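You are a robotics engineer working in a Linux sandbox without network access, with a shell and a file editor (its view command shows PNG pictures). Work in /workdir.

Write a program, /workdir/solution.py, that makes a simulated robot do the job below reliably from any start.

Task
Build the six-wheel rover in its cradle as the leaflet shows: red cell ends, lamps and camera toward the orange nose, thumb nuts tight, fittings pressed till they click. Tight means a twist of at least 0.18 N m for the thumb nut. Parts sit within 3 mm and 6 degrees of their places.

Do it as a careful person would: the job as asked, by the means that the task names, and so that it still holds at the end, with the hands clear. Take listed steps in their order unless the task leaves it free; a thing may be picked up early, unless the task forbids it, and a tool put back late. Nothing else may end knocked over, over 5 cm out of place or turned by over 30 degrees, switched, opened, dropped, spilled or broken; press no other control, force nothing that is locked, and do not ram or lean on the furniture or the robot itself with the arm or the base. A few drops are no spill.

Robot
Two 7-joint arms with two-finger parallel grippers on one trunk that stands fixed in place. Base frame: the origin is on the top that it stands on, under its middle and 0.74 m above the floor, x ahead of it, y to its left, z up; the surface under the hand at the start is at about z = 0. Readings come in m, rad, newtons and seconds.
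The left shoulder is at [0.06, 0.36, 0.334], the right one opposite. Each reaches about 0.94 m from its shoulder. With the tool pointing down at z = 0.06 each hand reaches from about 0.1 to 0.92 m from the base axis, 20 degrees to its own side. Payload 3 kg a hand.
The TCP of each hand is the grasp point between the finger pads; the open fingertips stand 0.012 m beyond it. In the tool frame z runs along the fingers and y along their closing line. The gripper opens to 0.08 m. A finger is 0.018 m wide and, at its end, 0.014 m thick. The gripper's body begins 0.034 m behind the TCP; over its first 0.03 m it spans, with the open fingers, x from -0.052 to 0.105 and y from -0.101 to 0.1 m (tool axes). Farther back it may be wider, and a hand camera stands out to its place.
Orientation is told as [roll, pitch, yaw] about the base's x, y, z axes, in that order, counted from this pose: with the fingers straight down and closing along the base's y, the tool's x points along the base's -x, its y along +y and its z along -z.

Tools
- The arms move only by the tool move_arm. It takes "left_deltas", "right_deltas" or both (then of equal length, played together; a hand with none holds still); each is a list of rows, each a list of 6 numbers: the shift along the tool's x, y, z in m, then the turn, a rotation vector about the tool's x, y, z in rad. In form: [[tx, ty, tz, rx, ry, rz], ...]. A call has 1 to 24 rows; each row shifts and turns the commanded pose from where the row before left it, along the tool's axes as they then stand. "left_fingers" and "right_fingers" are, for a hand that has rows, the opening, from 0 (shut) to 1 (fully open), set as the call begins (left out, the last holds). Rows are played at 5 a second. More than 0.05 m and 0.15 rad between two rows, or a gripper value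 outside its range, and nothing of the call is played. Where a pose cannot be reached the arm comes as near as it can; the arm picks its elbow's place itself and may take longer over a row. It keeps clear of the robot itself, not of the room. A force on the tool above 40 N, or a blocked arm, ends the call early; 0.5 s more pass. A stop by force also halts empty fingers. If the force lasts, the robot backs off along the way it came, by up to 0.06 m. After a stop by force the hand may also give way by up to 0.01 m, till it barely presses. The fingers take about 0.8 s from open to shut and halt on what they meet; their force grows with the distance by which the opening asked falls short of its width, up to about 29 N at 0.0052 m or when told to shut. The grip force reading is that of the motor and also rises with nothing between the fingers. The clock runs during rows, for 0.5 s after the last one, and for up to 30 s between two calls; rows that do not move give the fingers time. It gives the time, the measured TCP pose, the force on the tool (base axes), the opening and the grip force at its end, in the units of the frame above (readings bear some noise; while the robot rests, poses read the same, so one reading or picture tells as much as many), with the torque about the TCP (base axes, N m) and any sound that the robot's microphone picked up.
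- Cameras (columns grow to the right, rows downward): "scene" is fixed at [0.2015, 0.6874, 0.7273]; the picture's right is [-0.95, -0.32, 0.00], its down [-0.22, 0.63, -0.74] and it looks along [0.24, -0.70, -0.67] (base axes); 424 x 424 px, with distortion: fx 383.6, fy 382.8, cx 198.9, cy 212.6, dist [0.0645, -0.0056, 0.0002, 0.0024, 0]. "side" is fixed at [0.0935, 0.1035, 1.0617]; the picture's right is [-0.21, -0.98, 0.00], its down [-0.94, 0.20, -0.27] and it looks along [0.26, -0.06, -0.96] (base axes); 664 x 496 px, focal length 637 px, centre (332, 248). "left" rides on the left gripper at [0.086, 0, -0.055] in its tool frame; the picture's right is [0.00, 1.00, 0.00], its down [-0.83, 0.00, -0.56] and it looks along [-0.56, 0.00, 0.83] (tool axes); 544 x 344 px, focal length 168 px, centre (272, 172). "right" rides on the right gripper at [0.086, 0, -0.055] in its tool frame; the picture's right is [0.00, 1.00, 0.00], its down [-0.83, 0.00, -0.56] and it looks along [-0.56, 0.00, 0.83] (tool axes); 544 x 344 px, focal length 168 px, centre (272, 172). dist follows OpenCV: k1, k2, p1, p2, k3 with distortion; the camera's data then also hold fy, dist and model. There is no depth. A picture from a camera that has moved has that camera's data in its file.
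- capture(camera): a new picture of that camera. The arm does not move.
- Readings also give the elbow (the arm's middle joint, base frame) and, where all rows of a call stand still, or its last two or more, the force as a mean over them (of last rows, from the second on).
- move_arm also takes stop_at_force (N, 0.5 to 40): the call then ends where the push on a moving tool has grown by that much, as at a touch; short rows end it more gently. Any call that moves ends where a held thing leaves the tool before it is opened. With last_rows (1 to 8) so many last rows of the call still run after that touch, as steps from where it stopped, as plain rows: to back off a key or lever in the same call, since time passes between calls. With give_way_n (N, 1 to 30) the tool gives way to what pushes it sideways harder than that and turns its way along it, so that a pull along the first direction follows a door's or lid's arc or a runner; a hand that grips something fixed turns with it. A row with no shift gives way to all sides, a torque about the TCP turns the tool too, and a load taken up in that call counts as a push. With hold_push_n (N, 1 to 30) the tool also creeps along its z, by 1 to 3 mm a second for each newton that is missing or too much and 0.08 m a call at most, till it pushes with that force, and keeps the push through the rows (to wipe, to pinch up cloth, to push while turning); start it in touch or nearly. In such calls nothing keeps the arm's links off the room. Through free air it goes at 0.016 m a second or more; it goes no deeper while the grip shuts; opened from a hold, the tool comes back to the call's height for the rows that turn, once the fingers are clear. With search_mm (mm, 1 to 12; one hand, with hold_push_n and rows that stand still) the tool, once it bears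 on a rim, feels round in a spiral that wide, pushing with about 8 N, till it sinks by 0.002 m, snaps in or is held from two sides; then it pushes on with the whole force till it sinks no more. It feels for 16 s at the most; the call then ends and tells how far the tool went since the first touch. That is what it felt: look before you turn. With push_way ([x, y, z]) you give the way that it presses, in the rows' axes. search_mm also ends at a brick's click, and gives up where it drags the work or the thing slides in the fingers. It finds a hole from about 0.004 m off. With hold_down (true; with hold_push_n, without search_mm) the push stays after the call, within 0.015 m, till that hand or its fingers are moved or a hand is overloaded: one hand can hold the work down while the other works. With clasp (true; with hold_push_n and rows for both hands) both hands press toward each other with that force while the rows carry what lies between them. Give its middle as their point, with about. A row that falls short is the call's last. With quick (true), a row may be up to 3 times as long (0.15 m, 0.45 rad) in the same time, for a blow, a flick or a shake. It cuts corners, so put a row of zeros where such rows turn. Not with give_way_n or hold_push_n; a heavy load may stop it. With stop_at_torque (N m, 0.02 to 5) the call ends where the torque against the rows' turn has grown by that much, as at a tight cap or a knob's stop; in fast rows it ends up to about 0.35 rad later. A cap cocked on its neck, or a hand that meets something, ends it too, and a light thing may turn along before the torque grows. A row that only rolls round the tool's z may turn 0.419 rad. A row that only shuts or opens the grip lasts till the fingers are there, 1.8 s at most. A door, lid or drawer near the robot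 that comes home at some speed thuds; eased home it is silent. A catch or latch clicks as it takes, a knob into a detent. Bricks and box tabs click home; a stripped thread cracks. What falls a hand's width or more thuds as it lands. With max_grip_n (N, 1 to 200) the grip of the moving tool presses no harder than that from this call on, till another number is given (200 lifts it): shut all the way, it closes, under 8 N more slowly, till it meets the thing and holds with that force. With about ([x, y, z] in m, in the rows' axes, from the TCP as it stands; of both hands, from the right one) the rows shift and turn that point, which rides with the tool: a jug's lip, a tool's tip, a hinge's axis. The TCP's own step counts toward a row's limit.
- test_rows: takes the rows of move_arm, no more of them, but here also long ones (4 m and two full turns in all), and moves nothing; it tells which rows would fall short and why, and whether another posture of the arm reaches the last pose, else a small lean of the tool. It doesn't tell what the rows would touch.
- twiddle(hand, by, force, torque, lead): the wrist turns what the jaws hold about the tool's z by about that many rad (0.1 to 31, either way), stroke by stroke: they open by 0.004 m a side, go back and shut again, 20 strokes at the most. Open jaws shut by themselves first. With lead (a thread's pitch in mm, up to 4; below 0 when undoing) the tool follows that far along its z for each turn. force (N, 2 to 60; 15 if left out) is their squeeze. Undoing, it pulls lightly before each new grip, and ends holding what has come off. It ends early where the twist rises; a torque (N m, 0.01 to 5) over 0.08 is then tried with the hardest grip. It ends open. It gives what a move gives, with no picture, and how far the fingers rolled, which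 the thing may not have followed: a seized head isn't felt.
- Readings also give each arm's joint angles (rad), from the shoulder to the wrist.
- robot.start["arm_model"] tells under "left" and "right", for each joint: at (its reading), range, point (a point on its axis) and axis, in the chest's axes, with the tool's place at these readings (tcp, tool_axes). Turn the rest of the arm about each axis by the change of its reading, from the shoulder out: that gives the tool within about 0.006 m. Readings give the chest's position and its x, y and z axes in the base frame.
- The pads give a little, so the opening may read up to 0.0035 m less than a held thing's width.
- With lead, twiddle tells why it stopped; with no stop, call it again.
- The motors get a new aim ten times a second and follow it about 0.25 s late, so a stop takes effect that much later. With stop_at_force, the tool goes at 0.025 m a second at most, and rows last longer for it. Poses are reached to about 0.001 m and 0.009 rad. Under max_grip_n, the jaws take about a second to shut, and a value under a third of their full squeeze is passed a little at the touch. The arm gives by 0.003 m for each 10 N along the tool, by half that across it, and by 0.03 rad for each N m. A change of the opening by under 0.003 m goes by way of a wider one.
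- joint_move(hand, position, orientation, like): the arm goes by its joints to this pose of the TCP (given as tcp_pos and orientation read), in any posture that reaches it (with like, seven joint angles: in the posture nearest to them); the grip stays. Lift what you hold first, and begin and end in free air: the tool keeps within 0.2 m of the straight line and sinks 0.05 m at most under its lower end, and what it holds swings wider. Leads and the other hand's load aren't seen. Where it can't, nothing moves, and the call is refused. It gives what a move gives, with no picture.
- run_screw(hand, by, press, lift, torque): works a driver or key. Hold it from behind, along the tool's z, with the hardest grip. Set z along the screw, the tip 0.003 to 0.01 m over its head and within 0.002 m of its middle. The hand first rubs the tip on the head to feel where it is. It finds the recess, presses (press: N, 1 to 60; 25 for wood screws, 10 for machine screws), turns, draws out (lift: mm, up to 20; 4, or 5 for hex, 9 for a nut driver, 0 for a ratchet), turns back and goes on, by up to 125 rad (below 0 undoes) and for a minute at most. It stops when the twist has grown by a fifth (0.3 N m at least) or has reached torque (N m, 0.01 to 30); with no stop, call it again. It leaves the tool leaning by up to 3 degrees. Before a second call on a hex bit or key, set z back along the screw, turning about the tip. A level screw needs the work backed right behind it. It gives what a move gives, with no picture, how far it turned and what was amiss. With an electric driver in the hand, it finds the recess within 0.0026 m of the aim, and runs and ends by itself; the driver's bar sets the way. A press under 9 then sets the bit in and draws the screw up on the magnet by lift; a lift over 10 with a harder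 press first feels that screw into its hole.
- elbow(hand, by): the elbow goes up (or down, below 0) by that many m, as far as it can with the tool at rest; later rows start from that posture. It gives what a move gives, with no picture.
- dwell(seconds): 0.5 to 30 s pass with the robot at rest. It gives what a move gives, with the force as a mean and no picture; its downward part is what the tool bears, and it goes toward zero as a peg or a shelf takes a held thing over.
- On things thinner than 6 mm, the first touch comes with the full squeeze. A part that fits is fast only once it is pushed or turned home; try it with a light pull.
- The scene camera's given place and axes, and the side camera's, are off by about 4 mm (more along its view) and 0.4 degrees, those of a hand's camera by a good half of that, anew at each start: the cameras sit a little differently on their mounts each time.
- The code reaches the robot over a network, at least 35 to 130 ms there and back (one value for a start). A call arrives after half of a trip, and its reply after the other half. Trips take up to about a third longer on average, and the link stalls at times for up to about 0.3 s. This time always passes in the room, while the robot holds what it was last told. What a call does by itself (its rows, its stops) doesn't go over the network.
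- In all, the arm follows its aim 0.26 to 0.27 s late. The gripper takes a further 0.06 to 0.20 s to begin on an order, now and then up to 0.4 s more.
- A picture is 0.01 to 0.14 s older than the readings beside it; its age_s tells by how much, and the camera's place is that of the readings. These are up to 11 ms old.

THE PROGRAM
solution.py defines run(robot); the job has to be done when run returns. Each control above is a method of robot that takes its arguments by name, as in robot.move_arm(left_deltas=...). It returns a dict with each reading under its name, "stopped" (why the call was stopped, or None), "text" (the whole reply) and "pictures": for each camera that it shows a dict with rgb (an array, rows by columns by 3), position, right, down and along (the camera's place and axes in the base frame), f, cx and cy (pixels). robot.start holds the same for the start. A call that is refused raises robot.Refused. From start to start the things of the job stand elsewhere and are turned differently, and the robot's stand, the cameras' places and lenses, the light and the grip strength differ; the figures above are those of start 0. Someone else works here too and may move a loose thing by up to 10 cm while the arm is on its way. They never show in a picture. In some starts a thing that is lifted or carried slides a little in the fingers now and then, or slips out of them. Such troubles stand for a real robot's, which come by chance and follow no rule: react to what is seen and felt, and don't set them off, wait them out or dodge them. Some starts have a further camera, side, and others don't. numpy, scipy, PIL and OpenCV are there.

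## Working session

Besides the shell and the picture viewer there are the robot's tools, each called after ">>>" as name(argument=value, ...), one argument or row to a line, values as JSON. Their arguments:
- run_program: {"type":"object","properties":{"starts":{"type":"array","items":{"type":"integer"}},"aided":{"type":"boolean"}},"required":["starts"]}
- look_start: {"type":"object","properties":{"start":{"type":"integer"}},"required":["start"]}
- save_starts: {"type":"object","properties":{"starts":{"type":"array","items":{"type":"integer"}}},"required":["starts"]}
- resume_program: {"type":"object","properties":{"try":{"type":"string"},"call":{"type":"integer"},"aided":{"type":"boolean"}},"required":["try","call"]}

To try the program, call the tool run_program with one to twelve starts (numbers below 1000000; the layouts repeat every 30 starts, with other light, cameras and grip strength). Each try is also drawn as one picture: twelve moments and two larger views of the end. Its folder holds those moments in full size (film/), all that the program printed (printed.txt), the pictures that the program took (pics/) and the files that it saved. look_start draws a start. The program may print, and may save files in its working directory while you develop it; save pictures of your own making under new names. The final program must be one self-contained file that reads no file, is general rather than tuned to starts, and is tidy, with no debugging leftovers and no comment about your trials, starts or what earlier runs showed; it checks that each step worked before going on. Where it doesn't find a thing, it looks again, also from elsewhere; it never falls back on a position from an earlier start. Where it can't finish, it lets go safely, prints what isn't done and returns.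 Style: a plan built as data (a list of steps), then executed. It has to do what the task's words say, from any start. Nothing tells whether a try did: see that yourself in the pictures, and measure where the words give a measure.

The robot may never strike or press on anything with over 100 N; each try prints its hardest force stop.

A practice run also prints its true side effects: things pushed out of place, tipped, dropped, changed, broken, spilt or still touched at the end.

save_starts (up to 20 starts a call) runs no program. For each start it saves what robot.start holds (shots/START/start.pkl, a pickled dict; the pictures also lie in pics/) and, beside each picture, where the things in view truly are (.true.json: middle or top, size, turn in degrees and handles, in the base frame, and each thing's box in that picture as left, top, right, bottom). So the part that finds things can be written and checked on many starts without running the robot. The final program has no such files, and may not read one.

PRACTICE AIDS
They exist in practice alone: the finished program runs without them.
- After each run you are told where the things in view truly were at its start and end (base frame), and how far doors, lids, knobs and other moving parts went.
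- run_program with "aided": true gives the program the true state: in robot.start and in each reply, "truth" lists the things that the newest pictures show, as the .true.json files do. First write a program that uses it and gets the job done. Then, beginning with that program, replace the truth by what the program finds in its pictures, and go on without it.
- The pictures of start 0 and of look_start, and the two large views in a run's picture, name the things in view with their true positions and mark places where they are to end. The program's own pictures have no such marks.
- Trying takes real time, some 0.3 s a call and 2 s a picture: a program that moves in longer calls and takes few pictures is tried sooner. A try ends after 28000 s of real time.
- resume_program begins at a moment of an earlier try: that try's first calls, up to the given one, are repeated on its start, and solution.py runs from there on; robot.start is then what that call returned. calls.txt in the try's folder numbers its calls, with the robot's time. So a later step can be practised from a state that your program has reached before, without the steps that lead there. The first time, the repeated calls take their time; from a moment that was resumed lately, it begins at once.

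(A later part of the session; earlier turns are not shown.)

```bash
cd /workdir; cat src/s5_room.py src/s6_motion.py src/s7_kinds.py
```

```text
from s4_arm import *  # SECTION

# ======================================================================================
# Keeping clear of things.
# ======================================================================================

LIMB_RADIUS, PALM_RADIUS = 75.0, 118.0
CRUISING_HEIGHT, LEAST_PLAY = 75.0, 2.5
STEADY = 3.0    # how far a centre of mass may seem to overhang before the thing is taken to tip


class Relief:
    """The height of the highest thing over each cell of the table."""
    CORNER, SIZE = np.array([-750, -480]), np.array([1500, 980])

    def __init__(self, heights=None, cell=1):
        self.heights, self.cell = np.zeros(self.SIZE, np.float32) if heights is None else heights, cell

    def with_bodies(self, bodies):
        heights = self.heights.copy()
        for body in bodies:
            normals = body.shape.normals @ body.place[:3, :3].T
            offsets = body.shape.offsets + normals @ (body.place[:3, 3] - np.r_[self.CORNER, 0])
            corners = apply(body.place, body.shape.corners)[..., :2] - self.CORNER
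            for solid, planes, corner in zip(body.shape.solids, np.dstack([normals, offsets]).astype(np.float32), corners):
                (i0, j0), (i1, j1) = np.array([corner.min(0), corner.max(0) + 1]).clip(0, self.SIZE).astype(int)
                xs, ys = np.arange(i0, i1, dtype=np.float32)[:, None] + 0.5, np.arange(j0, j1, dtype=np.float32) + 0.5
                top, bottom = np.inf, -np.inf
                for a, b, c, d in planes[:None if solid.is_round else 6]:
                    z = (d - a * xs - b * ys) / (c if abs(c) > 1e-4 else 1e-4)
                    top, bottom = (np.minimum(top, z), bottom) if c >= -1e-4 else (top, np.maximum(bottom, z))
                np.maximum(heights[i0:i1, j0:j1], np.where(top > bottom, top, 0), out=heights[i0:i1, j0:j1])
        return Relief(heights)

    def grown(self, aside, up):
        """With everything made wider and higher by so many mm; narrower if aside is below 0."""
        change = cv2.dilate if aside > 0 else cv2.erode
        return Relief(change(self.heights, np.ones((2 * abs(aside) + 1,) * 2, np.uint8)) + np.float32(up))

    def for_balls(self, radius, cell=10):
        """How low the middle of a ball may come."""
        coarse = self.grown(cell // 2, 0).heights[cell // 2::cell, cell // 2::cell]
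        reach = cell * np.arange(-int(radius // cell), int(radius // cell) + 1)
        cap = radius ** 2 - reach[:, None] ** 2 - reach ** 2
        return Relief(ndimage.grey_dilation(coarse, footprint=cap > 0, structure=np.sqrt(cap.clip(0)), mode='nearest'), cell)

    def at(self, points):
        i, j = (((points[..., k] - self.CORNER[k]) / self.cell).astype(np.intp) for k in range(2))
        return self.heights[i.clip(0, self.heights.shape[0] - 1), j.clip(0, self.heights.shape[1] - 1)]

    def clearance(self, poses, points):
        """For each pose, how far the lowest of the points that ride on it stays above the relief."""
        out = [np.zeros(0)]
        for k in range(0, len(poses), 200):
            placed = apply(poses[k:k + 200], points if points.ndim == 2 else points[k:k + 200])
            out.append((placed[..., 2] - self.at(placed)).min(-1))
        return np.concatenate(out)

    def lowered(self, poses, points):
        """The poses, raised or lowered till the points touch the relief."""
        return pose(-self.clearance(poses, points)[:, None] * Z) @ poses

    def toppled(self, poses, points, balance):
        """The poses, tipped a little way as a thing with this centre of mass would, and lowered."""
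        ways = ring(np.arange(8) * np.pi / 4)
        placed, centres = apply(poses, points), poses[:, :3, :3] @ balance + poses[:, :3, 3]
        gaps, arms = (placed[..., 2] - self.at(placed)).astype(np.float32), (placed - centres[:, None]).astype(np.float32)
        tips = np.zeros((len(poses), 3))
        for angle in (0.16, 0.12, 0.08, 0.05, 0.03, 0.015):
            steps = np.r_[[np.zeros(3)], angle * ways]
            drops = (steps + (1 - np.cos(angle)) * Z * steps.any(1)[:, None]).astype(np.float32) @ arms.transpose(0, 2, 1)
            best = ((drops - gaps[:, None]).max(2) + STEADY * np.linalg.norm(steps, axis=1)).argmin(1)
            gaps, tips = gaps - drops[np.arange(len(poses)), best], tips + steps[best]
            arms = arms @ rot(np.cross(Z, steps)).astype(np.float32).transpose(0, 2, 1)[best]
        return self.lowered(pose(centres, rot(np.cross(Z, tips))) @ pose(-centres) @ poses, points)


class Room:
    """The free space that a relief leaves to the robot."""

    def __init__(self, relief, robot_bodies):
        self.limbs = relief.for_balls(LIMB_RADIUS)
        self.wide = relief.grown(14, 14)
        self.aloft = Relief(self.wide.heights.clip(CRUISING_HEIGHT))
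        relief = relief.with_bodies(robot_bodies)
        self.tight, self.easy = relief.grown(1, 0.8), relief.grown(4, 2.5)

    def limb_clearance(self, hand, joints):
        """How far the arm stays from the things on the table, the wall and the shelf on it."""
        points, _, tools = hand.arm.forward(joints)
        forearm = [points[:, 3] + f * (points[:, 4] - points[:, 3]) for f in (0, 0.3, 0.55, 0.8, 1)]
        wrist = [tools[:, :3, 3] - back * tools[:, :3, 2] for back in (WRIST_BEHIND, WRIST_BEHIND + 40, 70)]
        balls = apply(hand.base, np.stack(forearm + wrist, 1))
        _, y, z = np.moveaxis(balls, -1, 0)
        to_shelf = np.hypot((SHELF_FRONT - y).clip(0), np.maximum(SHELF_FOOT - z, z - SHELF_TOP).clip(0))
        behind = np.minimum(to_shelf, WALL - y) - np.r_[[LIMB_RADIUS] * 7, PALM_RADIUS]
        return np.minimum((z - self.limbs.at(balls))[:, :-1].min(1), behind.min(1))

    def hand_cost(self, tools, widths, play=LEAST_PLAY):
        """How cramped the hand is at these poses and on its way there, with the fingers about things of these
        widths; infinite where it would touch something."""
        def fingers(relief, chosen, back=0, every=1):
            return relief.clearance(tools[chosen] @ pose(-back * Z), finger_points(widths[chosen], widths[chosen] + 2 * play, every))

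        cost = np.full(len(tools), np.inf)
        for left in np.array_split(np.arange(len(tools)), len(tools) // 400 + 1):
            for back, every in ((0, 11), (0, 1), (22, 3), (45, 3)):
                left = left[fingers(self.tight, left, back, every) > 0]
                left = left[self.easy.clearance(tools[left] @ pose(-back * Z), PALM_POINTS[::every]) > 0]
            cost[left] = (0.3 * (-fingers(self.easy, left) / 6).clip(0, 1)
                          + 0.3 * (-self.wide.clearance(tools[left], PALM_POINTS) / 20).clip(0, 1))
        return cost

    def play(self, tool, width):
        """How far each finger may stand off a thing of this width."""
        for play in (9, 7, 5.5, 4):
            points = finger_points(width, min(width + 2 * play + 3, FULL_OPENING))
            if self.tight.clearance(tool @ pose(-np.outer((0, 11, 22, 45), Z)), points).min() > 0:
                return play
        return LEAST_PLAY
from s5_room import *  # SECTION

# ======================================================================================
# Getting about.
# ======================================================================================

SIGHT_LINE = unit([0, -0.2, 1])     # in the camera's frame: well clear of the fingers
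DETOURS = sorted(((0, -back, up) for back in (0, 70, 150) for up in (15, 40, 80, 130, 200)), key=np.linalg.norm)


def tool_pose(p, yaw=0.0, pitch=0.0):
    """A tool that points down with its camera toward the robot, then pitched and turned by so many degrees."""
    return pose(p, rot(Z * (90 + yaw) * DEG) @ rot(Y * pitch * DEG) @ TOOL_DOWN)


class Mover:
    """Takes the hands through the free air, one at a time while the other waits aside."""

    def __init__(self, robot, hands, scene):
        self.robot, self.hands, self.scene = robot, hands, scene
        self.parked, self.barred = set(), []

    def park(self, hand):
        if hand not in self.parked:
            side = np.sign(hand.arm.points[0, 1])
            self.travel(hand, hand.base @ pose((200, 660 * side, 380), rot(side * Z) @ TOOL_DOWN), alone=False)
            self.parked.add(hand)

    def travel(self, hand, goal, joints=None, alone=True):
        """Takes the hand to the goal, over all that stands between."""
        if alone:
            for other in self.hands:
                if other is not hand:
                    self.park(other)
        room, points = self.scene.room(), hand.points()
        if joints is None:
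            joints = hand.reach(goal[None])[0][0]
        direct = (gap(hand.pose, goal)[0] < 130 and np.abs(joints - hand.joints).max() < 0.5
                  and room.easy.clearance(between(hand.pose, goal, np.linspace(0, 1, 14)), points).min() > 0)
        if not direct:
            start, end = (shifted(t, Z * max(0, 3 - room.aloft.clearance(t[None], points)[0])) for t in (hand.pose, goal))
            if gap(start, hand.pose)[0] > 2:
                self.glide(hand, start)
            for via in self.route(hand, room, points, hand.joints, hand.reach(end[None], joints)[0][0]):
                self.swing(hand, via, goal)
        self.parked.discard(hand)
        if gap(hand.pose, goal)[0] > 4:
            self.glide(hand, goal)

    def glide(self, hand, goal, **options):
        """A short straight move that has to arrive."""
        if not hand.move([goal], **options):
            raise Trouble(f'the {hand.name} hand was stopped: {hand.stopped}')
        if np.any(np.array(gap(hand.pose, goal)) > (4, 0.04)):
            self.barred.append((hand, goal))
            raise Trouble(f'the {hand.name} hand fell short of its goal')

    def swing(self, hand, joints, goal, halvings=2):
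        try:
            hand.swing(joints)
        except self.robot.Refused as refusal:
            if not halvings:
                self.barred.append((hand, goal))
                raise Trouble(f'the {hand.name} arm cannot get there: {refusal}') from None
            self.swing(hand, (hand.joints + joints) / 2, goal, halvings - 1)
            self.swing(hand, joints, goal, halvings - 1)
        self.parked.discard(hand)
        if hand.stopped:
            raise Trouble(f'the {hand.name} hand was stopped: {hand.stopped}')

    def route(self, hand, room, points, first, last, depth=3):
        """Postures to pass through so that neither the hand, its load nor the arm comes near anything."""
        def lack(a, b):
            path = np.linspace(a, b, 25)
            over_things = room.aloft.clearance(hand.base @ hand.arm.forward(path)[2], points)
            spare = np.array([over_things, room.limb_clearance(hand, path)])
            allowed = np.linspace(spare[:, 0].clip(-12, 0) * (a is first), spare[:, -1].clip(-12, 0) * (b is last), 25).T
            return (allowed - 6 - spare).max(0)[1:-1]

        lacks = lack(first, last)
        if lacks.max() <= 0:
            return [last]
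        worst = first + np.clip((lacks.argmax() + 1) / 24, 0.25, 0.75) * (last - first)
        vias, reached = hand.reach(pose(DETOURS) @ hand.base @ hand.arm.forward(worst[None])[2], worst)
        if not depth or not reached.any():
            raise Trouble(f'there is no free way for the {hand.name} hand')
        tried = []
        for via in vias[reached]:
            tried.append(max(lack(first, via).max(), lack(via, last).max()))
            if tried[-1] <= 0:
                return [via, last]
        via = vias[reached][np.argmin(tried)]
        return self.route(hand, room, points, first, via, depth - 1) + self.route(hand, room, points, via, last, depth - 1)

    def posture_cost(self, hand, room, tools):
        """How awkward each pose is for the arm (infinite if it cannot take it), and the joint angles for it."""
        cost, joints = np.full(len(tools), np.inf), np.zeros((len(tools), 7))
        local = inv(hand.base) @ tools
        stretch = np.linalg.norm(local[:, :3, 3] - WRIST_BEHIND * local[:, :3, 2] - hand.arm.points[0], axis=1)
        near = np.nonzero((stretch > 240) & (stretch < 810))[0]
        if len(near):
            joints[near], reached = hand.reach(tools[near])
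            near = near[reached & (room.limb_clearance(hand, joints[near]) > 0)]
            cost[near] = 0.8 * (1 - hand.arm.room(joints[near]) / 0.35).clip(0) ** 2 + self.crowding(local[near])
        for barred_hand, barred in self.barred:
            if barred_hand is hand:
                shift, turn = gap(barred, tools)
                cost += 3 * np.exp(-(shift / 90) ** 2 - (turn / 0.4) ** 2)
        return cost, joints

    def crowding(self, tools):
        """A cost for hand poses (base frame) that come close to the arms' feet or the pole between them."""
        balls = apply(tools, np.array([[0, 0, 0], [0, 0, -70], [0, 70, -70], [0, -70, -70], [86, 0, -55], [0, 0, -200.0]]))
        radii = np.array([20, 62, 45, 45, 30, 62])
        columns = [(hand.arm.points[0, :2], 100) for hand in self.hands] + [(np.zeros(2), 65)]
        spare = np.min([(np.linalg.norm(balls[..., :2] - at, axis=2) - radii - r).min(1) for at, r in columns], 0)
        return 0.5 * (1 - spare / 20).clip(0) ** 2

    def look_at(self, point, distance, hands, subject=None, seen_from=(), slant=0.0):
        """A picture of the point from about that distance and slant, from another side than those given."""
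        ways = np.array([tool_pose((0, 0, 0), yaw, pitch) for yaw in range(0, 360, 30) for pitch in (-40, -20, 0, 23, 45)])
        options = []
        for hand in hands:
            room, cameras = self.scene.room(), ways @ hand.mount
            sights = np.tile(cameras[:, :3, :3] @ SIGHT_LINE, (2, 1))
            lengths = np.repeat([distance, 1.35 * distance], len(ways))
            tools = pose(point - lengths[:, None] * sights - np.tile(cameras[:, :3, 3], (2, 1))) @ np.tile(ways, (2, 1, 1))
            cost, joints = self.posture_cost(hand, room, tools)
            cost[room.wide.clearance(tools, hand.points()) < 0] = np.inf
            on_the_way = point - np.linspace(12, distance, 40)[:, None, None] * sights
            cost += 1.5 * (on_the_way[..., 2] < self.scene.room(subject).tight.at(on_the_way)).any(0)
            cost += 0.4 * (lengths > distance) + 1.5 * (np.arccos(-sights[:, 2].clip(-1, 1)) - slant * DEG) ** 2
            cost += 0.12 * np.abs(joints - hand.joints).max(1) + 0.3 * (hand in self.parked)
            for eye in seen_from:
                cost += 1.5 * np.exp(-(np.linalg.norm(sights - unit(point - eye), axis=1) / 0.5) ** 2)
            options += [(c, hand, t, q) for c, t, q in zip(cost, tools, joints) if np.isfinite(c)]
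        if not options:
            raise Trouble('no camera can be brought to look there')
        _, hand, tool, joints = min(options, key=lambda option: option[0])
        self.travel(hand, tool, joints)
        return hand.look()
from s6_motion import *  # SECTION

# ======================================================================================
# The parts, and the leaflet's steps.
# ======================================================================================

# How each colour shows beside a mat of (120, 120, 120), and how much its brightness, strength and hue vary.
PALETTE = {
    'grey': ((120, 120, 120), 0.19, 0.028, 0.013),
    'table': ((198, 165, 121), 0.18, 0.04, 0.013),
    'wood': ((198, 160, 109), 0.25, 0.06, 0.015),
    'teal': ((62, 96, 98), 0.27, 0.11, 0.025),
    'orange': ((197, 102, 62), 0.35, 0.15, 0.035),
    'cream': ((225, 208, 178), 0.27, 0.027, 0.012),
    'white': ((198, 191, 181), 0.28, 0.035, 0.012),
    'black': ((45, 44, 43), 0.36, 0.06, 0.025),
    'blue': ((62, 96, 148), 0.28, 0.12, 0.03),
    'navy': ((68, 74, 104), 0.3, 0.12, 0.025),
    'yellow': ((179, 134, 53), 0.4, 0.18, 0.035),
    'red': ((190, 63, 57), 0.3, 0.2, 0.04),
    'green': ((95, 147, 75), 0.3, 0.1, 0.045),
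    'mint': ((104, 117, 107), 0.33, 0.035, 0.04),
}
COLOURS = list(PALETTE)
DIRECTIONS = sphere_points(200)
CUBE_TURNS = Rotation.create_group('O').as_matrix()


def colour_numbers(solids):
    """Each solid's place in the palette; the one after the last stands for any colour."""
    return np.array([COLOURS.index(s.colour) if s.colour in PALETTE else len(COLOURS) for s in solids], np.uint8)


def up_to_z(up):
    """A rotation that turns this direction of a thing straight up."""
    return frame(up, Y if abs(unit(up)[1]) < 0.9 else X).T


def turns_about(point, rotations):
    return pose(point - rotations @ point, rotations)


@dataclass
class Pinch:
    """A way to hold a part: the line along which the fingers close, through each of some points."""
    axis: np.ndarray
    points: list
    cost: float = 0.0
    fitting_cost: float = 0.0   # what comes on top if the part is to be pushed home in this hold


@dataclass(eq=False)
class Kind:
    name: str
    solids: list
    rests: list                 # what may point up when it lies on a table; the usual way first
    pinches: list
    symmetry: tuple = (Z, 1)    # it is the same after any of so many turns about this axis
    fastening: str = 'click'
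    top: float = None           # the height at which a fingertip can press it home
    rarity: float = 0.05        # how much better the pictures have to match before it is taken to have tumbled
    axle: np.ndarray = None     # a point on the line along y about which most of it is round
    balance: tuple = None       # its centre of mass, if that is not its middle
    reversible: bool = False    # either end may be up

    def __post_init__(self):
        self.shape, self.rests = Shape(self.solids), unit(self.rests)
        self.cloud = self.shape.cloud(4)
        self.middle = (self.cloud.min(0) + self.cloud.max(0)).round(1) / 2
        self.radius = np.linalg.norm(self.cloud - self.middle, axis=1).max()
        outermost = self.cloud[np.unique((self.cloud @ DIRECTIONS.T).argmax(0))]
        self.feet = np.r_[outermost, self.cloud[::np.clip(len(self.cloud) // 120, 1, 5)]]
        self.balance = self.middle if self.balance is None else np.array(self.balance, float)
        axis, count = self.symmetry
        self.turns = turns_about(self.middle, rot(np.arange(count)[:, None] * axis * 2 * np.pi / count))
        if self.reversible:
            self.turns = np.r_[self.turns, self.turns @ turns_about(self.middle, rot(np.pi * X))]
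        self.look_alikes = turns_about(self.middle, CUBE_TURNS)
        if self.axle is not None:
            self.look_alikes = np.r_[self.look_alikes, turns_about(self.axle, rot(np.arange(1, 16)[:, None] * Y * np.pi / 8))]

    def samples(self):
        """Points on its surface, their colours, and the area that each shows in each of DIRECTIONS."""
        points, normals, areas, owners = self.shape.surface(1.5 + self.radius / 50)
        pick = np.searchsorted(np.cumsum(areas), (np.arange(260) + 0.5) / 260 * areas.sum())
        points, normals = points[pick], normals[pick]
        shown = (DIRECTIONS @ normals.T).clip(0) * areas.sum() / 260
        for row, direction in zip(shown, DIRECTIONS):
            row *= self.shape.cast(points + 0.3 * normals, np.tile(direction, (260, 1)))[1] < 0
        return points.astype(np.float32), colour_numbers(self.solids)[owners[pick]], shown.astype(np.float32)

    def shares(self):
        """How much of it shows in each colour."""
        _, colours, shown = self.samples
        areas = np.bincount(colours, shown[DIRECTIONS @ self.rests[0] > -0.2].sum(0), len(COLOURS) + 1)[:-1]
        return areas / areas.sum()

    def marker(self):
        """The middle of what shows in a colour of its own."""
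        points, colours, _ = self.samples
        return points[colours < len(COLOURS)].mean(0)

    def flips(self):
        """Turns after which it has much the same outline, though it is not the same."""
        found = [pose()]
        for turn in turns_about(self.balance, CUBE_TURNS):
            alike = np.mean(self.shape.depth_inside(apply(turn, self.samples[0])) > -2) > 0.87
            if alike and all(self.apart(other, turn)[1] > 0.5 for other in found):
                found.append(turn)
        return found[1:]

    def oddness(self, poses):
        return self.rarity * (poses[..., 2, :3] @ self.rests[0] < 0.75)

    def apart(self, a, b):
        """Distance of the middles, and the least angle, between two poses of it."""
        axis, count = self.symmetry
        shift = np.linalg.norm(a[:3, :3] @ self.middle + a[:3, 3] - b[:3, :3] @ self.middle - b[:3, 3])
        if count > 2:
            cos = (a[:3, :3] @ axis) @ (b[:3, :3] @ axis)
            return shift, np.arccos(np.clip(abs(cos) if self.reversible else cos, -1, 1))
        return shift, gap(a @ self.turns, b)[1].min()


@dataclass(eq=False)
class Part(Body):
    kind: Kind = None
    built: bool = False

    @property
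    def middle(self):
        return apply(self.place, self.kind.middle)


def wheel_kind(colour):
    rolls = np.arange(8) * np.pi / 4
    upright = np.c_[np.sin(rolls), np.zeros(8), np.cos(rolls)]
    leaning = [(0, 0.497, 0.868), (0, 0.47, -0.883), (0.932, 0.363, 0), (-0.932, 0.363, 0)]
    tread = [(28 * x, 26, 11.3 + 28 * z) for x, _, z in upright]
    pinches = [Pinch(X, [(0, 0, 14), (0, -6, 14), (0, -11, 14), (0, 4, 14)]), Pinch(Y, tread, 0.1, 0.3), Pinch(Z, [(0, -2, 12), (10, -2, 12), (-10, -2, 12)], 0.1, np.inf)]
    pinches += [Pinch(axis, [(0, 26, 11.3)], 0.25, 0.4) for axis in upright[:4]]
    return Kind(f'{colour} wheel', wheel_solids(colour), [*upright, *leaning, -Y, Y], pinches, top=23.8, rarity=0, axle=11.3 * Z, balance=(0, 24, 11.3))


SIDES = [Z, X, -X, -Z, Y, -Y]
CELL = Kind('cell', cell_solids(), [Z], [Pinch(Y, [(0, 0, 9), (6, 0, 9), (-6, 0, 9)]), Pinch(Y, [(20, 0, 9), (-20, 0, 9)], 0.3, np.inf),
                                         Pinch(X, [(0, 0, 9)], 0.4, np.inf)], (X, 24), top=18, rarity=0)
BLUE_WHEEL, YELLOW_WHEEL = wheel_kind('blue'), wheel_kind('yellow')
BUMPER = Kind('bumper', bumper_solids(), SIDES[:4], [Pinch(X, [(0, 0, 9)]), Pinch(Y, [(0, 0, 9)], 0.05),
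                                                     Pinch(X, [(0, 17, 9), (0, -17, 9)], 0.2, np.inf)], (Z, 2), top=16)
LAMP_BAR = Kind('lamp bar', lamp_solids(), SIDES[:4], [Pinch(Y, [(0, 0, 10)]), Pinch(X, [(0, 0, 10), (0, 8.5, 10), (0, -8.5, 10)], 0.3),
                                                       Pinch(Z, [(0, 0, 9)], 0.2, np.inf)], top=17.7, balance=(0, 0, 8.85))
DECK = Kind('deck', deck_solids(), [Z], [Pinch(Y, [(0, 0, 18)]), Pinch(X, [(0, 0, 18)], 0.1)], fastening='set', balance=(0, 0, 6))
NUT = Kind('thumb nut', nut_solids(), [Z, X], [Pinch(Y, [(0, 0, 7), (0, 0, 11.3)])], (Z, 24), fastening='screw', reversible=True)
CANISTER = Kind('canister', canister_solids(), [Z, X, -Z], [Pinch(Y, [(0, 0, 25), (0, 0, 17)])], (Z, 24), fastening='set')
PANEL = Kind('solar panel', panel_solids(), [Z, -Z], [Pinch(Y, [(0, 0, 14)]), Pinch(Y, [(22, 0, 14), (-22, 0, 14)], 0.3, np.inf),
                                                      Pinch(X, [(0, 0, 14)], 0.6)], (Z, 2), top=17.6)
MAST = Kind('mast', mast_solids(), [Z, X, -X, Y, -Y], [Pinch(axis, [(0, 0, 68), (0, 0, 55), (0, 0, 35)]) for axis in (X, Y)], (Z, 2))
WHIP = Kind('whip', whip_solids(), [Z, X], [Pinch(Y, [(0, 0, 11)]), Pinch(Y, [(0, 0, 60)], 0.3, 0.3)], (Z, 24), balance=(0, 0, 15))
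DISH = Kind('dish', dish_solids(), [Z, (0.946, 0, 0.326), (0.42, 0, -0.91)], [Pinch(Y, [(0, 0, 33)]), Pinch(Y, [(0, 0, 11)], 0.1)], (Z, 24))
CAMERA = Kind('camera', camera_solids(), SIDES, [Pinch(Y, [(0, 0, 12)]), Pinch(X, [(0, 0, 12)], 0.3),
                                                 Pinch(Z, [(0, 0, 11)], 0.2, np.inf)], top=21.6, balance=(0, 0, 10.8))

# The box's contents, in the order in which they are looked for: large and plain things first.
CONTENTS = ([DECK] + [BLUE_WHEEL] * 3 + [YELLOW_WHEEL] * 3 + [CELL] * 2
            + [PANEL, CAMERA, NUT, NUT, DISH, LAMP_BAR, MAST, BUMPER, CANISTER, WHIP])


@dataclass
class Step:
    """A part of this kind goes to its seat on the chassis, or on a part that is built in before it."""
    leaflet: int
    kind: Kind
    at: tuple
    on: Kind = None
    turn: float = 0.0

    @property
    def seat(self):
        return pose(self.at, rot(Z * self.turn * DEG))

    def __str__(self):
        return f'step {self.leaflet}, {self.kind.name} at x = {self.at[0]:.0f} mm'


PLAN = [
    Step(2, CELL, (40, 0, PLATE_TOP + 4)),
    Step(2, CELL, (-40, 0, PLATE_TOP + 4)),
    *(Step(3, BLUE_WHEEL, (x, 36, PLATE_TOP)) for x in (70, -70, 0)),
    *(Step(4, YELLOW_WHEEL, (x, -36, PLATE_TOP), turn=180) for x in (70, -70, 0)),
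    Step(5, BUMPER, (-128, 0, BLOCK_TOP)),
    Step(5, LAMP_BAR, (128, 0, BLOCK_TOP)),
    Step(6, DECK, (0, 0, DECK_FOOT)),
    Step(7, NUT, (96, 0, 4), on=DECK),
    Step(7, NUT, (-96, 0, 4), on=DECK),
    Step(8, CANISTER, (60, -27, 4), on=DECK),
    Step(8, PANEL, (0, 0, 25.7), on=DECK),
    Step(9, DISH, (-63.5, 27, 4), on=DECK),
    Step(9, WHIP, (-64, -30, 4), on=DECK),
    Step(9, MAST, (62, 28, 4), on=DECK),
    Step(10, CAMERA, (0, 0, 81), on=MAST),
]
```

```bash
cd /workdir; cat src/s8_finding.py src/s9_scene.py
```

```text
from s7_kinds import *  # SECTION

# ======================================================================================
# Finding the parts.  A pose is judged by how much better its colours explain the
# pictures than what is known to be there already.
# ======================================================================================

FULL_MARK = 100     # of a pixel that has the part's colour and not the background's
CONVINCING = 0.5    # merit of a guess


def colour_misfits(logs):
    """For each colour and pixel, by how much that colour fits worse than the best one."""
    costs = np.empty((len(PALETTE) + 1,) + logs.shape[:2], np.float32)
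    for cost, (rgb, *spreads) in zip(costs, PALETTE.values()):
        mean = np.log(rgb)
        strength, brightness = unit(mean - mean.mean() + [0.01, 0, -0.01]), np.full(3, 1 / 3)
        paling = 0.3 * np.linalg.norm(mean - mean.mean()) * brightness
        axes = np.array([brightness, strength + paling, np.cross(unit([1, 1, 1]), strength)]) / np.array(spreads)[:, None]
        off = cv2.transform(logs, np.c_[axes, -axes @ mean])
        cost[:] = 4.5 * cv2.log(1 + cv2.transform(off * off, np.full((1, 3), 1 / 6))) + 0.6 * np.log(spreads).sum()
    costs[-1] = costs[:-1].min(0)
    return ((costs - costs[-1]) * (FULL_MARK / 2.5)).clip(0, 2 * FULL_MARK).astype(np.uint8)


class Sight:
    """A picture beside what is known to be in it."""

    def __init__(self, view, bodies):
        self.view, self.to_camera = view, inv(view.camera)
        self.cover = np.zeros(view.free.shape, np.float32)
        self.expected = np.full(view.free.shape, len(COLOURS), np.uint8)
        self.add(bodies)

    def add(self, bodies):
        view = self.view
        nearness, index = view.draw(bodies)
        nearer = nearness > self.cover
        self.cover[nearer] = nearness[nearer]
        self.expected[nearer] = colour_numbers([s for body in bodies for s in body.shape.solids])[index[nearer]]
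        if view.misfits is None:
            logs = np.log(view.rgb + np.float32(4))
            plain = view.free & np.isin(self.expected, [COLOURS.index(c) for c in ('grey', 'table', 'wood', 'teal', 'cream')])
            nominal = np.log([rgb for rgb, *_ in PALETTE.values()])
            light = np.median(logs[plain][::5] - nominal[self.expected[plain][::5]], 0) if plain.any() else np.zeros(3)
            view.misfits = colour_misfits(logs - light.astype(np.float32))
        border = cv2.morphologyEx(self.expected, cv2.MORPH_GRADIENT, np.ones((3, 3), np.uint8)) > 0
        self.unexplained = np.take_along_axis(view.misfits, self.expected[None], 0)[0].clip(0, FULL_MARK) * ~border

    def marks(self, colours, v, u):
        return (self.unexplained[v, u].astype(np.int16) - self.view.misfits[colours, v, u]).clip(-FULL_MARK) / np.float32(FULL_MARK)

    def spot(self, points):
        """For points in the camera's frame: row, column, depth, and whether nothing hides them."""
        pixels, depth = self.view.pixels(points)
        u = (pixels[..., 0] + 0.5).clip(0, self.view.width - 1).astype(np.intp)
        v = (pixels[..., 1] + 0.5).clip(0, self.view.height - 1).astype(np.intp)
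        return v, u, depth, self.view.free[v, u] & (self.cover[v, u] * (depth - 3) < 1) & (depth > 20)

    def shows(self, point, radius):
        """How well the picture shows a ball at the point: the share that is in sight over the distance."""
        around = point + radius * 0.7 * DIRECTIONS[:100:3]
        return self.spot(apply(self.to_camera, around))[3].mean() / np.linalg.norm(self.view.camera[:3, 3] - point)

    def score(self, kind, poses):
        """For each pose, the sum of the marks over the pixels that the part would show in, and their number."""
        points, colours, shown = kind.samples
        seen_from = (self.to_camera @ poses).astype(np.float32)
        eyes = inv(seen_from)[:, :3, 3] - kind.middle
        v, u, depth, visible = self.spot(apply(seen_from, points))
        areas = shown[(eyes @ DIRECTIONS.T).argmax(1)] * visible * (self.view.focal / depth.clip(20)) ** 2
        return np.array([(areas * self.marks(colours, v, u)).sum(1), areas.sum(1)])

    def favours(self, kind, a, b):
        """The marks for pose a less those for pose b, over the pixels in which the two differ."""
        (near_a, in_a), (near_b, in_b) = (self.view.draw([Body(kind.shape, place)]) for place in (a, b))
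        colours = np.r_[colour_numbers(kind.solids), len(COLOURS) + 1]
        differ = cv2.erode((colours[in_a] != colours[in_b]).view(np.uint8), np.ones((2, 2), np.uint8)) > 0
        differ &= self.view.free & (self.cover < np.maximum(near_a, near_b))
        for_a, for_b = (self.marks(colours[index[differ & (index >= 0)]], *np.nonzero(differ & (index >= 0))).sum()
                        for index in (in_a, in_b))
        return for_a - for_b

    def belies(self, part):
        """Whether the part should show plainly, and other colours show in its place."""
        points, colours, shown = part.kind.samples
        seen_from = self.to_camera @ part.place
        v, u, depth, visible = self.spot(apply(seen_from, points))
        areas = shown[(DIRECTIONS @ (inv(seen_from)[:3, 3] - part.kind.middle)).argmax()] * (colours < len(COLOURS))
        pixels = areas * visible * (self.view.focal / depth.clip(20)) ** 2
        plain = pixels.sum() > 70 and (areas * visible).sum() > 0.6 * areas.sum()
        return plain and np.average(self.view.misfits[colours, v, u].clip(0, FULL_MARK), weights=pixels) > 0.7 * FULL_MARK

    def tally(self, kind, place):
        """Sums over the pixels that the part would show in, most of them colour by colour."""
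        nearness, index = self.view.draw([Body(kind.shape, place)])
        outline = (index >= 0) & self.view.free
        v, u = np.nonzero(outline & (self.cover * (1 - 3 * nearness) < nearness))
        colours = colour_numbers(kind.solids)[index[v, u]]
        marks, misfits = self.marks(colours, v, u), self.view.misfits[colours, v, u].clip(0, FULL_MARK) / FULL_MARK
        inner, outer = (cv2.dilate((index >= 0).view(np.uint8), np.ones((n, n), np.uint8)) for n in (3, 9))
        around = self.marks(kind.shares.argmax(), *np.nonzero((outer > inner) & self.view.free)).clip(0)
        return dict(areas=np.bincount(colours, None, len(COLOURS) + 1), misfits=np.bincount(colours, misfits, len(COLOURS) + 1),
                    marks=marks.sum(), gains=marks.clip(0).sum(), outline=outline.sum(), around=len(around), spill=around.sum())


@dataclass
class Guess:
    """A pose that a part may have."""
    kind: Kind
    place: np.ndarray
    score: float        # by which guesses from the same pictures are ranked
    match: float        # how well the colours fit, 0 to 1
    support: float      # the share of its edges that were found
    lead: float = 0.0   # by how many pixels it beats the same outline the other way round

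    @property
    def merit(self):
        return self.match * self.support


class Finder:
    """Finds parts in some pictures, lying on the given ground."""

    def __init__(self, sights, ground):
        self.sights, self.ground, self.random = sights, ground, np.random.default_rng(0)

    def likely_spots(self, kind, low, high, count):
        """Places between two corners at which the pictures show the kind's colours."""
        grid = np.stack(np.meshgrid(*(np.arange(a, b, 4.0) for a, b in zip(low, high)), [0], indexing='ij'), -1)[:, :, 0]
        grid[..., 2] = self.ground.at(grid)
        present, size, seen = np.nonzero(kind.shares)[0], max(4, int(kind.radius / 3)), 0
        for height in (8, 20, 32):
            marks, weights = 0, 1e-3
            for sight in self.sights:
                v, u, depth, visible = sight.spot(apply(sight.to_camera, grid + height * Z))
                marks = marks + sight.marks(present[:, None, None], v, u).clip(-0.4) * visible / depth
                weights = weights + visible / depth
            seen = np.maximum(seen, ndimage.uniform_filter((marks / weights).clip(0), (1, size, size)))
        merit = (seen ** 0.5 * kind.shares[present, None, None] ** 0.3).sum(0) * (grid[..., 2] < 100)
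        grid[..., 2] += min(0.55 * kind.radius, 22)
        spots = []
        for i, j in sorted(np.argwhere((merit == ndimage.maximum_filter(merit, size + 2)) & (merit > 0)), key=lambda ij: -merit[tuple(ij)]):
            if len(spots) < count and all(np.linalg.norm(grid[i, j] - spot) > 15 for spot in spots):
                spots.append(grid[i, j])
        return spots

    def sights_of(self, point, radius, count=5):
        ranked = sorted(((sight.shows(point, radius), k) for k, sight in enumerate(self.sights)), reverse=True)
        return [self.sights[k] for quality, k in ranked[:count] if quality > 0]

    def climb(self, kind, poses, sights, shift, turn, rounds, keep):
        """The best of the poses, each bettered by random steps that grow smaller, and their scores."""
        def judge(candidates):
            candidates = self.ground.lowered(candidates, kind.feet)
            marks, area = sum(sight.score(kind, candidates) for sight in sights)
            return candidates, marks - kind.oddness(candidates) * area

        poses, scores = judge(poses)
        turn = turn * min(1, 45 / kind.radius)
        for k in range(rounds):
            best = np.argsort(-scores)[:max(3, round(keep * 0.8 ** k))]
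            poses, scores, n = poses[best], scores[best], len(best) * 14
            steps = self.random.normal(size=(n, 6)) * (self.random.random((n, 6)) < (0.7, 0.7, 0, 0.35, 0.35, 0.6)) * 0.78 ** k
            parents = np.repeat(poses, 14, 0)
            middles = parents[:, :3, :3] @ kind.middle + parents[:, :3, 3]
            children, marks = judge(pose(middles + steps[:, :3] * shift, rot(steps[:, 3:] * turn)) @ pose(-middles) @ parents)
            fittest = marks.reshape(-1, 14).argmax(1) + 14 * np.arange(len(best))
            better = marks[fittest] > scores
            poses[better], scores[better] = children[fittest[better]], marks[fittest[better]]
        return poses[np.argsort(-scores)], np.sort(scores)[::-1]

    def rough(self, kind, spot, sights):
        """Good poses near the spot, of all ways to lie, and their scores."""
        ways = [rot(Z * yaw) @ up_to_z(up) for up in kind.rests for yaw in np.arange(24) * np.pi / 12]
        ways = np.resize(ways, (max(2 * len(ways), 450), 3, 3))
        ways = np.r_[ways, Rotation.random(100, self.random).as_matrix()]
        middles = spot + self.random.normal(size=(len(ways), 3)) * 0.25 * kind.radius
        return self.climb(kind, pose(middles - ways @ kind.marker, ways), sights, 0.15 * kind.radius, 0.2, 9, 24)

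    def judged(self, kind, place, sights, support, doubt=0.0):
        tallies = [sight.tally(kind, place) for sight in sights]
        sums = {key: sum(tally[key] for tally in tallies) for key in tallies[0]}
        area, main = max(sums['areas'].sum(), 1), kind.shares > 0.15
        tests = [1.3 - 1.3 * (sums['misfits'] / (sums['areas'] + 0.05 * area)).max(),   # each colour is the right one
                 0.5 + (3 * sums['areas'][:-1][main] / area / kind.shares[main]).min(),     # no main colour is turned away
                 5 * sums['gains'] / area,                                              # it explains something new
                 1.3 - 1.5 * sums['spill'] / max(sums['around'], 1),                    # its colour ends where it ends
                 2 * area / max(sums['outline'], 1)]                                    # it is not hidden
        score = sums['marks'] + (0.3 * support - kind.oddness(place) - doubt) * area
        return Guess(kind, place, score, np.clip(tests, 0, 1).prod(), support)

    def polish(self, kind, place, sights):
        """The guess that the edges in the pictures make of a pose that is nearly right."""
        def fitted(start, lift, lean, reaches):
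            lowest = kind.feet[np.argsort(kind.feet @ start[2, :3])[:4]].mean(0)
            belief = stiffness_at(inv(start) @ pose(apply(start, lowest)), (6, 6, lift), (lean, lean, 8))
            return fit_edges(Body(kind.shape, start), [s.view for s in sights], [s.cover for s in sights], belief, reaches)

        place, _ = fitted(self.ground.lowered(place[None], kind.feet)[0], 2, 8, (4, 3, 2))
        as_seen, at_rest = self.ground.lowered(place[None], kind.feet)[0], self.ground.toppled(place[None], kind.feet, kind.balance)[0]
        unsteady = gap(as_seen, at_rest)[1] > 0.08
        place, support = fitted(at_rest, 0.3, 2, (3, 2, 1.5, 1.5))
        guesses = [self.judged(kind, place, sights, support)]
        if unsteady:
            place, support = fitted(as_seen, 0.3, 8, (2, 1.5, 1.5))
            guesses.append(self.judged(kind, place, sights, support, doubt=0.03))
        return max(guesses, key=lambda guess: guess.score)

    def best_way_round(self, kind, poses, sights):
        """The best guess among the poses and the other ways round of the first of them."""
        finalists = []
        for place in self.climb(kind, np.r_[poses, poses[0] @ kind.look_alikes], sights, 2.0, 0.1, 5, 28)[0]:
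            if len(finalists) < 4 and all(kind.apart(place, other)[1] > 0.5 for other in finalists):
                finalists.append(place)
        best = max((self.polish(kind, place, sights) for place in finalists), key=lambda guess: guess.score)
        for last in (False, True):
            leads = [sum(sight.favours(kind, best.place, best.place @ flip) for sight in sights) for flip in kind.flips]
            best.lead = min(leads, default=np.inf)
            if best.lead >= 0 or last:
                return best
            best = self.polish(kind, best.place @ kind.flips[np.argmin(leads)], sights)

    def search(self, kind, low, high, others=(), count=6):
        """The best guess between two corners, or None.  Other kinds that share its colours may win its spot."""
        tries, best = [], None
        for spot in self.likely_spots(kind, low, high, count):
            sights = self.sights_of(spot, kind.radius)
            if sights:
                poses, scores = self.rough(kind, spot, sights)
                area = sum(sight.score(kind, poses[:1])[1, 0] for sight in sights)
                tries.append((scores[0] / (area + 300), scores[0], poses, sights))
        rivals = [k for k in dict.fromkeys(others) if k is not kind and np.minimum(k.shares, kind.shares).sum() > 0.2]
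        for _, score, poses, sights in sorted(tries, key=lambda t: -t[0])[:3]:
            guesses = [self.best_way_round(kind, poses, sights)]
            for rival in rivals:
                rival_poses, scores = self.rough(rival, apply(poses[0], kind.marker), sights)
                if scores[0] > 0.9 * score:
                    guesses.append(self.best_way_round(rival, rival_poses, sights))
            guess = max(guesses, key=lambda g: g.score)
            best = guess if best is None or guess.merit > best.merit else best
            if best.merit > CONVINCING:
                break
        return best
from s8_finding import *  # SECTION

# ======================================================================================
# What is where.
# ======================================================================================

WORK_AREA, WHOLE_TABLE = ((-460, -300), (460, 340)), ((-560, -380), (560, 400))
ACCEPTABLE, SURE_LEAD = 0.3, 12     # merit of a guess, and its lead
SURVEY_POINTS = np.array([(110, -170, 10), (350, -130, 10), (350, 60, 10), (320, 225, 10), (130, 130, 10)], float)


class Scene:
    """All that is known to be on the table."""

    def __init__(self, hands):
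        self.hands, self.parts, self.missing = hands, [], list(CONTENTS)
        self.furniture = Body(Shape(ground_solids() + furniture_solids() + cradle_solids()), pose())
        self.chassis = Body(Shape(chassis_solids()), pose())
        self.robot_shape = Shape(robot_solids([hand.arm.points[0] for hand in hands]))
        self.unseen = [Body(Shape([box('unseen', 470, 330, (0, 100))]), pose())]
        self.bare, self.rooms = Relief().with_bodies([self.furniture, self.chassis]), {}

    @property
    def robot(self):
        return Body(self.robot_shape, self.hands[0].base)

    def lying(self, without=None):
        """The parts that are in no hand."""
        return [p for p in self.parts if p is not without and all(p is not hand.load for hand in self.hands)]

    def loose(self):
        return [p for p in self.lying() if not p.built]

    def room(self, without=None):
        bodies = self.lying(without) + self.unseen
        key = b''.join(body.place.tobytes() for body in bodies + [self.robot])
        room = self.rooms.pop(key, None) or Room(self.bare.with_bodies(bodies), [self.robot])
        self.rooms = dict(list(self.rooms.items())[-1:] + [(key, room)])
        return room

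    def ground(self, without=None):
        return self.bare.with_bodies(self.lying(without)).grown(-1, 0)

    def sight(self, view, without=None):
        fixed = [body for body in (self.furniture, self.chassis, self.robot) if body is not without]
        return Sight(view, fixed + self.lying(without))

    def lose(self, part):
        self.parts.remove(part)
        self.missing = sorted(self.missing + [part.kind], key=CONTENTS.index)

    def find_missing(self, views, low, high):
        """Searches the pictures for all that is missing, between two corners."""
        sights, wanted = [self.sight(view) for view in views], list(self.missing)
        while wanted:
            guess = Finder(sights, self.ground()).search(wanted[0], low, high, self.missing)
            if guess is None or guess.merit < ACCEPTABLE:
                wanted = [kind for kind in wanted if kind is not wanted[0]]
                continue
            self.parts.append(Part(guess.kind.shape, guess.place, guess.kind))
            self.missing.remove(guess.kind)
            if guess.kind in wanted:
                wanted.remove(guess.kind)
            for sight in sights:
                sight.add(self.parts[-1:])


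def cradle_in(view, shape):
    """The pose at which the shape best matches a picture from high above, and how well it does (-1 to 1)."""
    def grid(xs, ys, z):
        return np.stack(np.meshgrid(np.arange(*xs, 3.0), np.arange(*ys, 3.0), [z]), -1)[:, :, 0]

    above, field = grid((-165, 166), (-69, 70), 500), grid((-540, 541), (-540, 541), 30)
    solids = shape.cast(above.reshape(-1, 3), np.tile(-Z, (above[..., 0].size, 1)))[1]
    hues = np.array([[1, -1, 0], [0, 0.6, -0.6], [0, 0.1, 0]], np.float32).T
    tones = np.log([rgb for rgb, *_ in PALETTE.values()] + [PALETTE['grey'][0]]).astype(np.float32) @ hues
    template = cv2.blur(tones[colour_numbers(shape.solids)[solids]].reshape(above.shape), (3, 3))
    logs = np.log(view.rgb + np.float32(12)) @ hues
    logs[~view.free] = plain = np.median(logs[view.free], 0)

    def match(yaw):
        pixels = view.project(field @ rot(Z * yaw * DEG).T)[0].astype(np.float32)
        flat = cv2.remap(logs, pixels[..., 0], pixels[..., 1], cv2.INTER_LINEAR, borderValue=plain.tolist())
        flat += np.random.default_rng(0).normal(0, 0.02, flat.shape).astype(np.float32)
        _, likeness, _, (u, v) = cv2.minMaxLoc(cv2.matchTemplate(flat, template, cv2.TM_CCOEFF_NORMED))
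        return likeness, yaw, (field[v, u] - above[0, 0]) * (1, 1, 0)

    _, yaw, _ = max(map(match, range(0, 360, 6)), key=lambda found: found[0])
    likeness, yaw, origin = max(map(match, yaw + np.arange(-4, 5)), key=lambda found: found[0])
    return pose(r=rot(Z * yaw * DEG)) @ pose(origin), likeness


class Lookout:
    """Takes the hands' cameras round and keeps the scene up to date."""

    def __init__(self, mover, scene):
        self.mover, self.scene, self.hands = mover, scene, scene.hands

    def empty_hands(self):
        return [hand for hand in self.hands if hand.load is None]

    def overview(self, hand, aside=50, ahead=400):
        side = np.sign(hand.arm.points[0, 1])
        self.mover.travel(hand, hand.base @ pose((ahead, aside * side, 300), rot(Y * 0.5) @ TOOL_DOWN))
        return hand.look()

    def find_cradle(self):
        """Makes the cradle the origin of the world."""
        shape = Shape(self.scene.furniture.shape.solids + self.scene.chassis.shape.solids)
        for hand, aside, ahead in ((hand, *at) for at in ((50, 400), (250, 450), (120, 480)) for hand in self.hands):
            cradle, likeness = cradle_in(self.overview(hand, aside, ahead), shape)
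            if likeness > 0.65:
                for each in self.hands:
                    each.base = inv(cradle) @ each.base
                return
        raise Trouble('the cradle with the chassis is not to be seen')

    def calibrate(self, hand):
        """Measures the camera's seat against the chassis, and returns the pictures taken for that."""
        end, views = np.sign(hand.base[0, :3] @ hand.arm.points[0]), [self.overview(hand)]
        tools = np.array([tool_pose((30 * end, 30, 140), 0, 43), tool_pose((20, 0, 135), -83, 6),
                          tool_pose((-40 * end, 20, 135), 0, -6), tool_pose((-20, 0, 135), 83, 6)])
        for tool, cost, joints in zip(tools, *self.mover.posture_cost(hand, self.scene.room(), tools)):
            with noting_trouble():
                if np.isfinite(cost):
                    self.mover.travel(hand, tool, joints)
                    views.append(hand.look())
                else:
                    views.append(self.mover.look_at(PLATE_TOP * Z, 200, [hand], seen_from=[v.eye for v in views], slant=30))
        if calibrate(hand, views, Shape(chassis_solids() + cradle_solids())) < 0.4:
            raise Trouble(f'the {hand.name} camera does not show the chassis where it should')
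        return views

    def sweep(self, hand, shift=(0, 0, 0), slant=0):
        """Pictures of the hand's half of the table."""
        end, views = np.sign(hand.base[0, :3] @ hand.arm.points[0]), []
        for point in (SURVEY_POINTS + shift) * (end, 1, 1):
            with noting_trouble():
                views.append(self.mover.look_at(point, 250, [hand], slant=slant))
        return views

    def survey(self):
        self.find_cradle()
        views = [view for hand in self.hands for view in self.calibrate(hand) + self.sweep(hand)]
        self.scene.find_missing(views, *WORK_AREA)
        if self.scene.missing:
            self.search_table(1)
        self.scene.unseen = []

    def search_table(self, rounds=3):
        """Looks all over the table, each time from elsewhere, till nothing is missing."""
        for shift, slant in (((-30, 40, 0), 20), ((50, -50, 0), 0), ((-90, -60, 0), 35))[:rounds]:
            views = []
            for hand in sorted(self.empty_hands(), key=lambda hand: hand in self.mover.parked):
                views += self.sweep(hand, shift, slant)
                self.review(views)
                self.scene.find_missing(views, *WHOLE_TABLE)
                if not self.scene.missing:
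                    return

    def review(self, views):
        """Takes the loose parts that the pictures belie for missing, and returns where they were."""
        sights = [self.scene.sight(view) for view in views]
        gone = [part for part in self.scene.loose() if any(sight.belies(part) for sight in sights)]
        for part in gone:
            self.scene.lose(part)
        return [part.middle for part in gone]

    def search_round(self, point):
        """Looks for what is missing near the point, and then all over the table."""
        views, point = [], point * (1, 1, 0) + 20 * Z
        for slant in (0, 30, 40, 40):
            with noting_trouble():
                views.append(self.mover.look_at(point, 250, self.empty_hands(), seen_from=[v.eye for v in views], slant=slant))
            if len(views) > 1:
                self.review(views[-2:])
                self.scene.find_missing(views, point[:2] - 170, point[:2] + 170)
            if not self.scene.missing:
                return
        self.search_table()

    def inspect(self, part):
        """Measures a loose part from near by, from as many sides as it takes.  Returns whether all is where it was."""
        views, kind = [], part.kind
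        for slant in (15, 40, 50, 50, 40):
            views.append(self.mover.look_at(part.middle, 125 + 1.1 * kind.radius, self.empty_hands(), part, [v.eye for v in views], slant))
            gone = self.review(views[-1:])
            if gone:
                self.search_round(np.mean(gone, 0))
                return False
            if len(views) > 1:
                finder = Finder([self.scene.sight(view, part) for view in views], self.scene.ground(part))
                poses = np.r_[[part.place], finder.rough(kind, apply(part.place, kind.marker), finder.sights)[0]]
                guess = finder.best_way_round(kind, poses, finder.sights)
                if guess.merit > ACCEPTABLE:
                    part.place = guess.place
                if guess.merit > CONVINCING - 0.05 * len(views) and guess.lead > SURE_LEAD:
                    break
        if guess.merit > ACCEPTABLE:
            return True
        self.scene.lose(part)
        self.search_round(part.middle)
        return False
```

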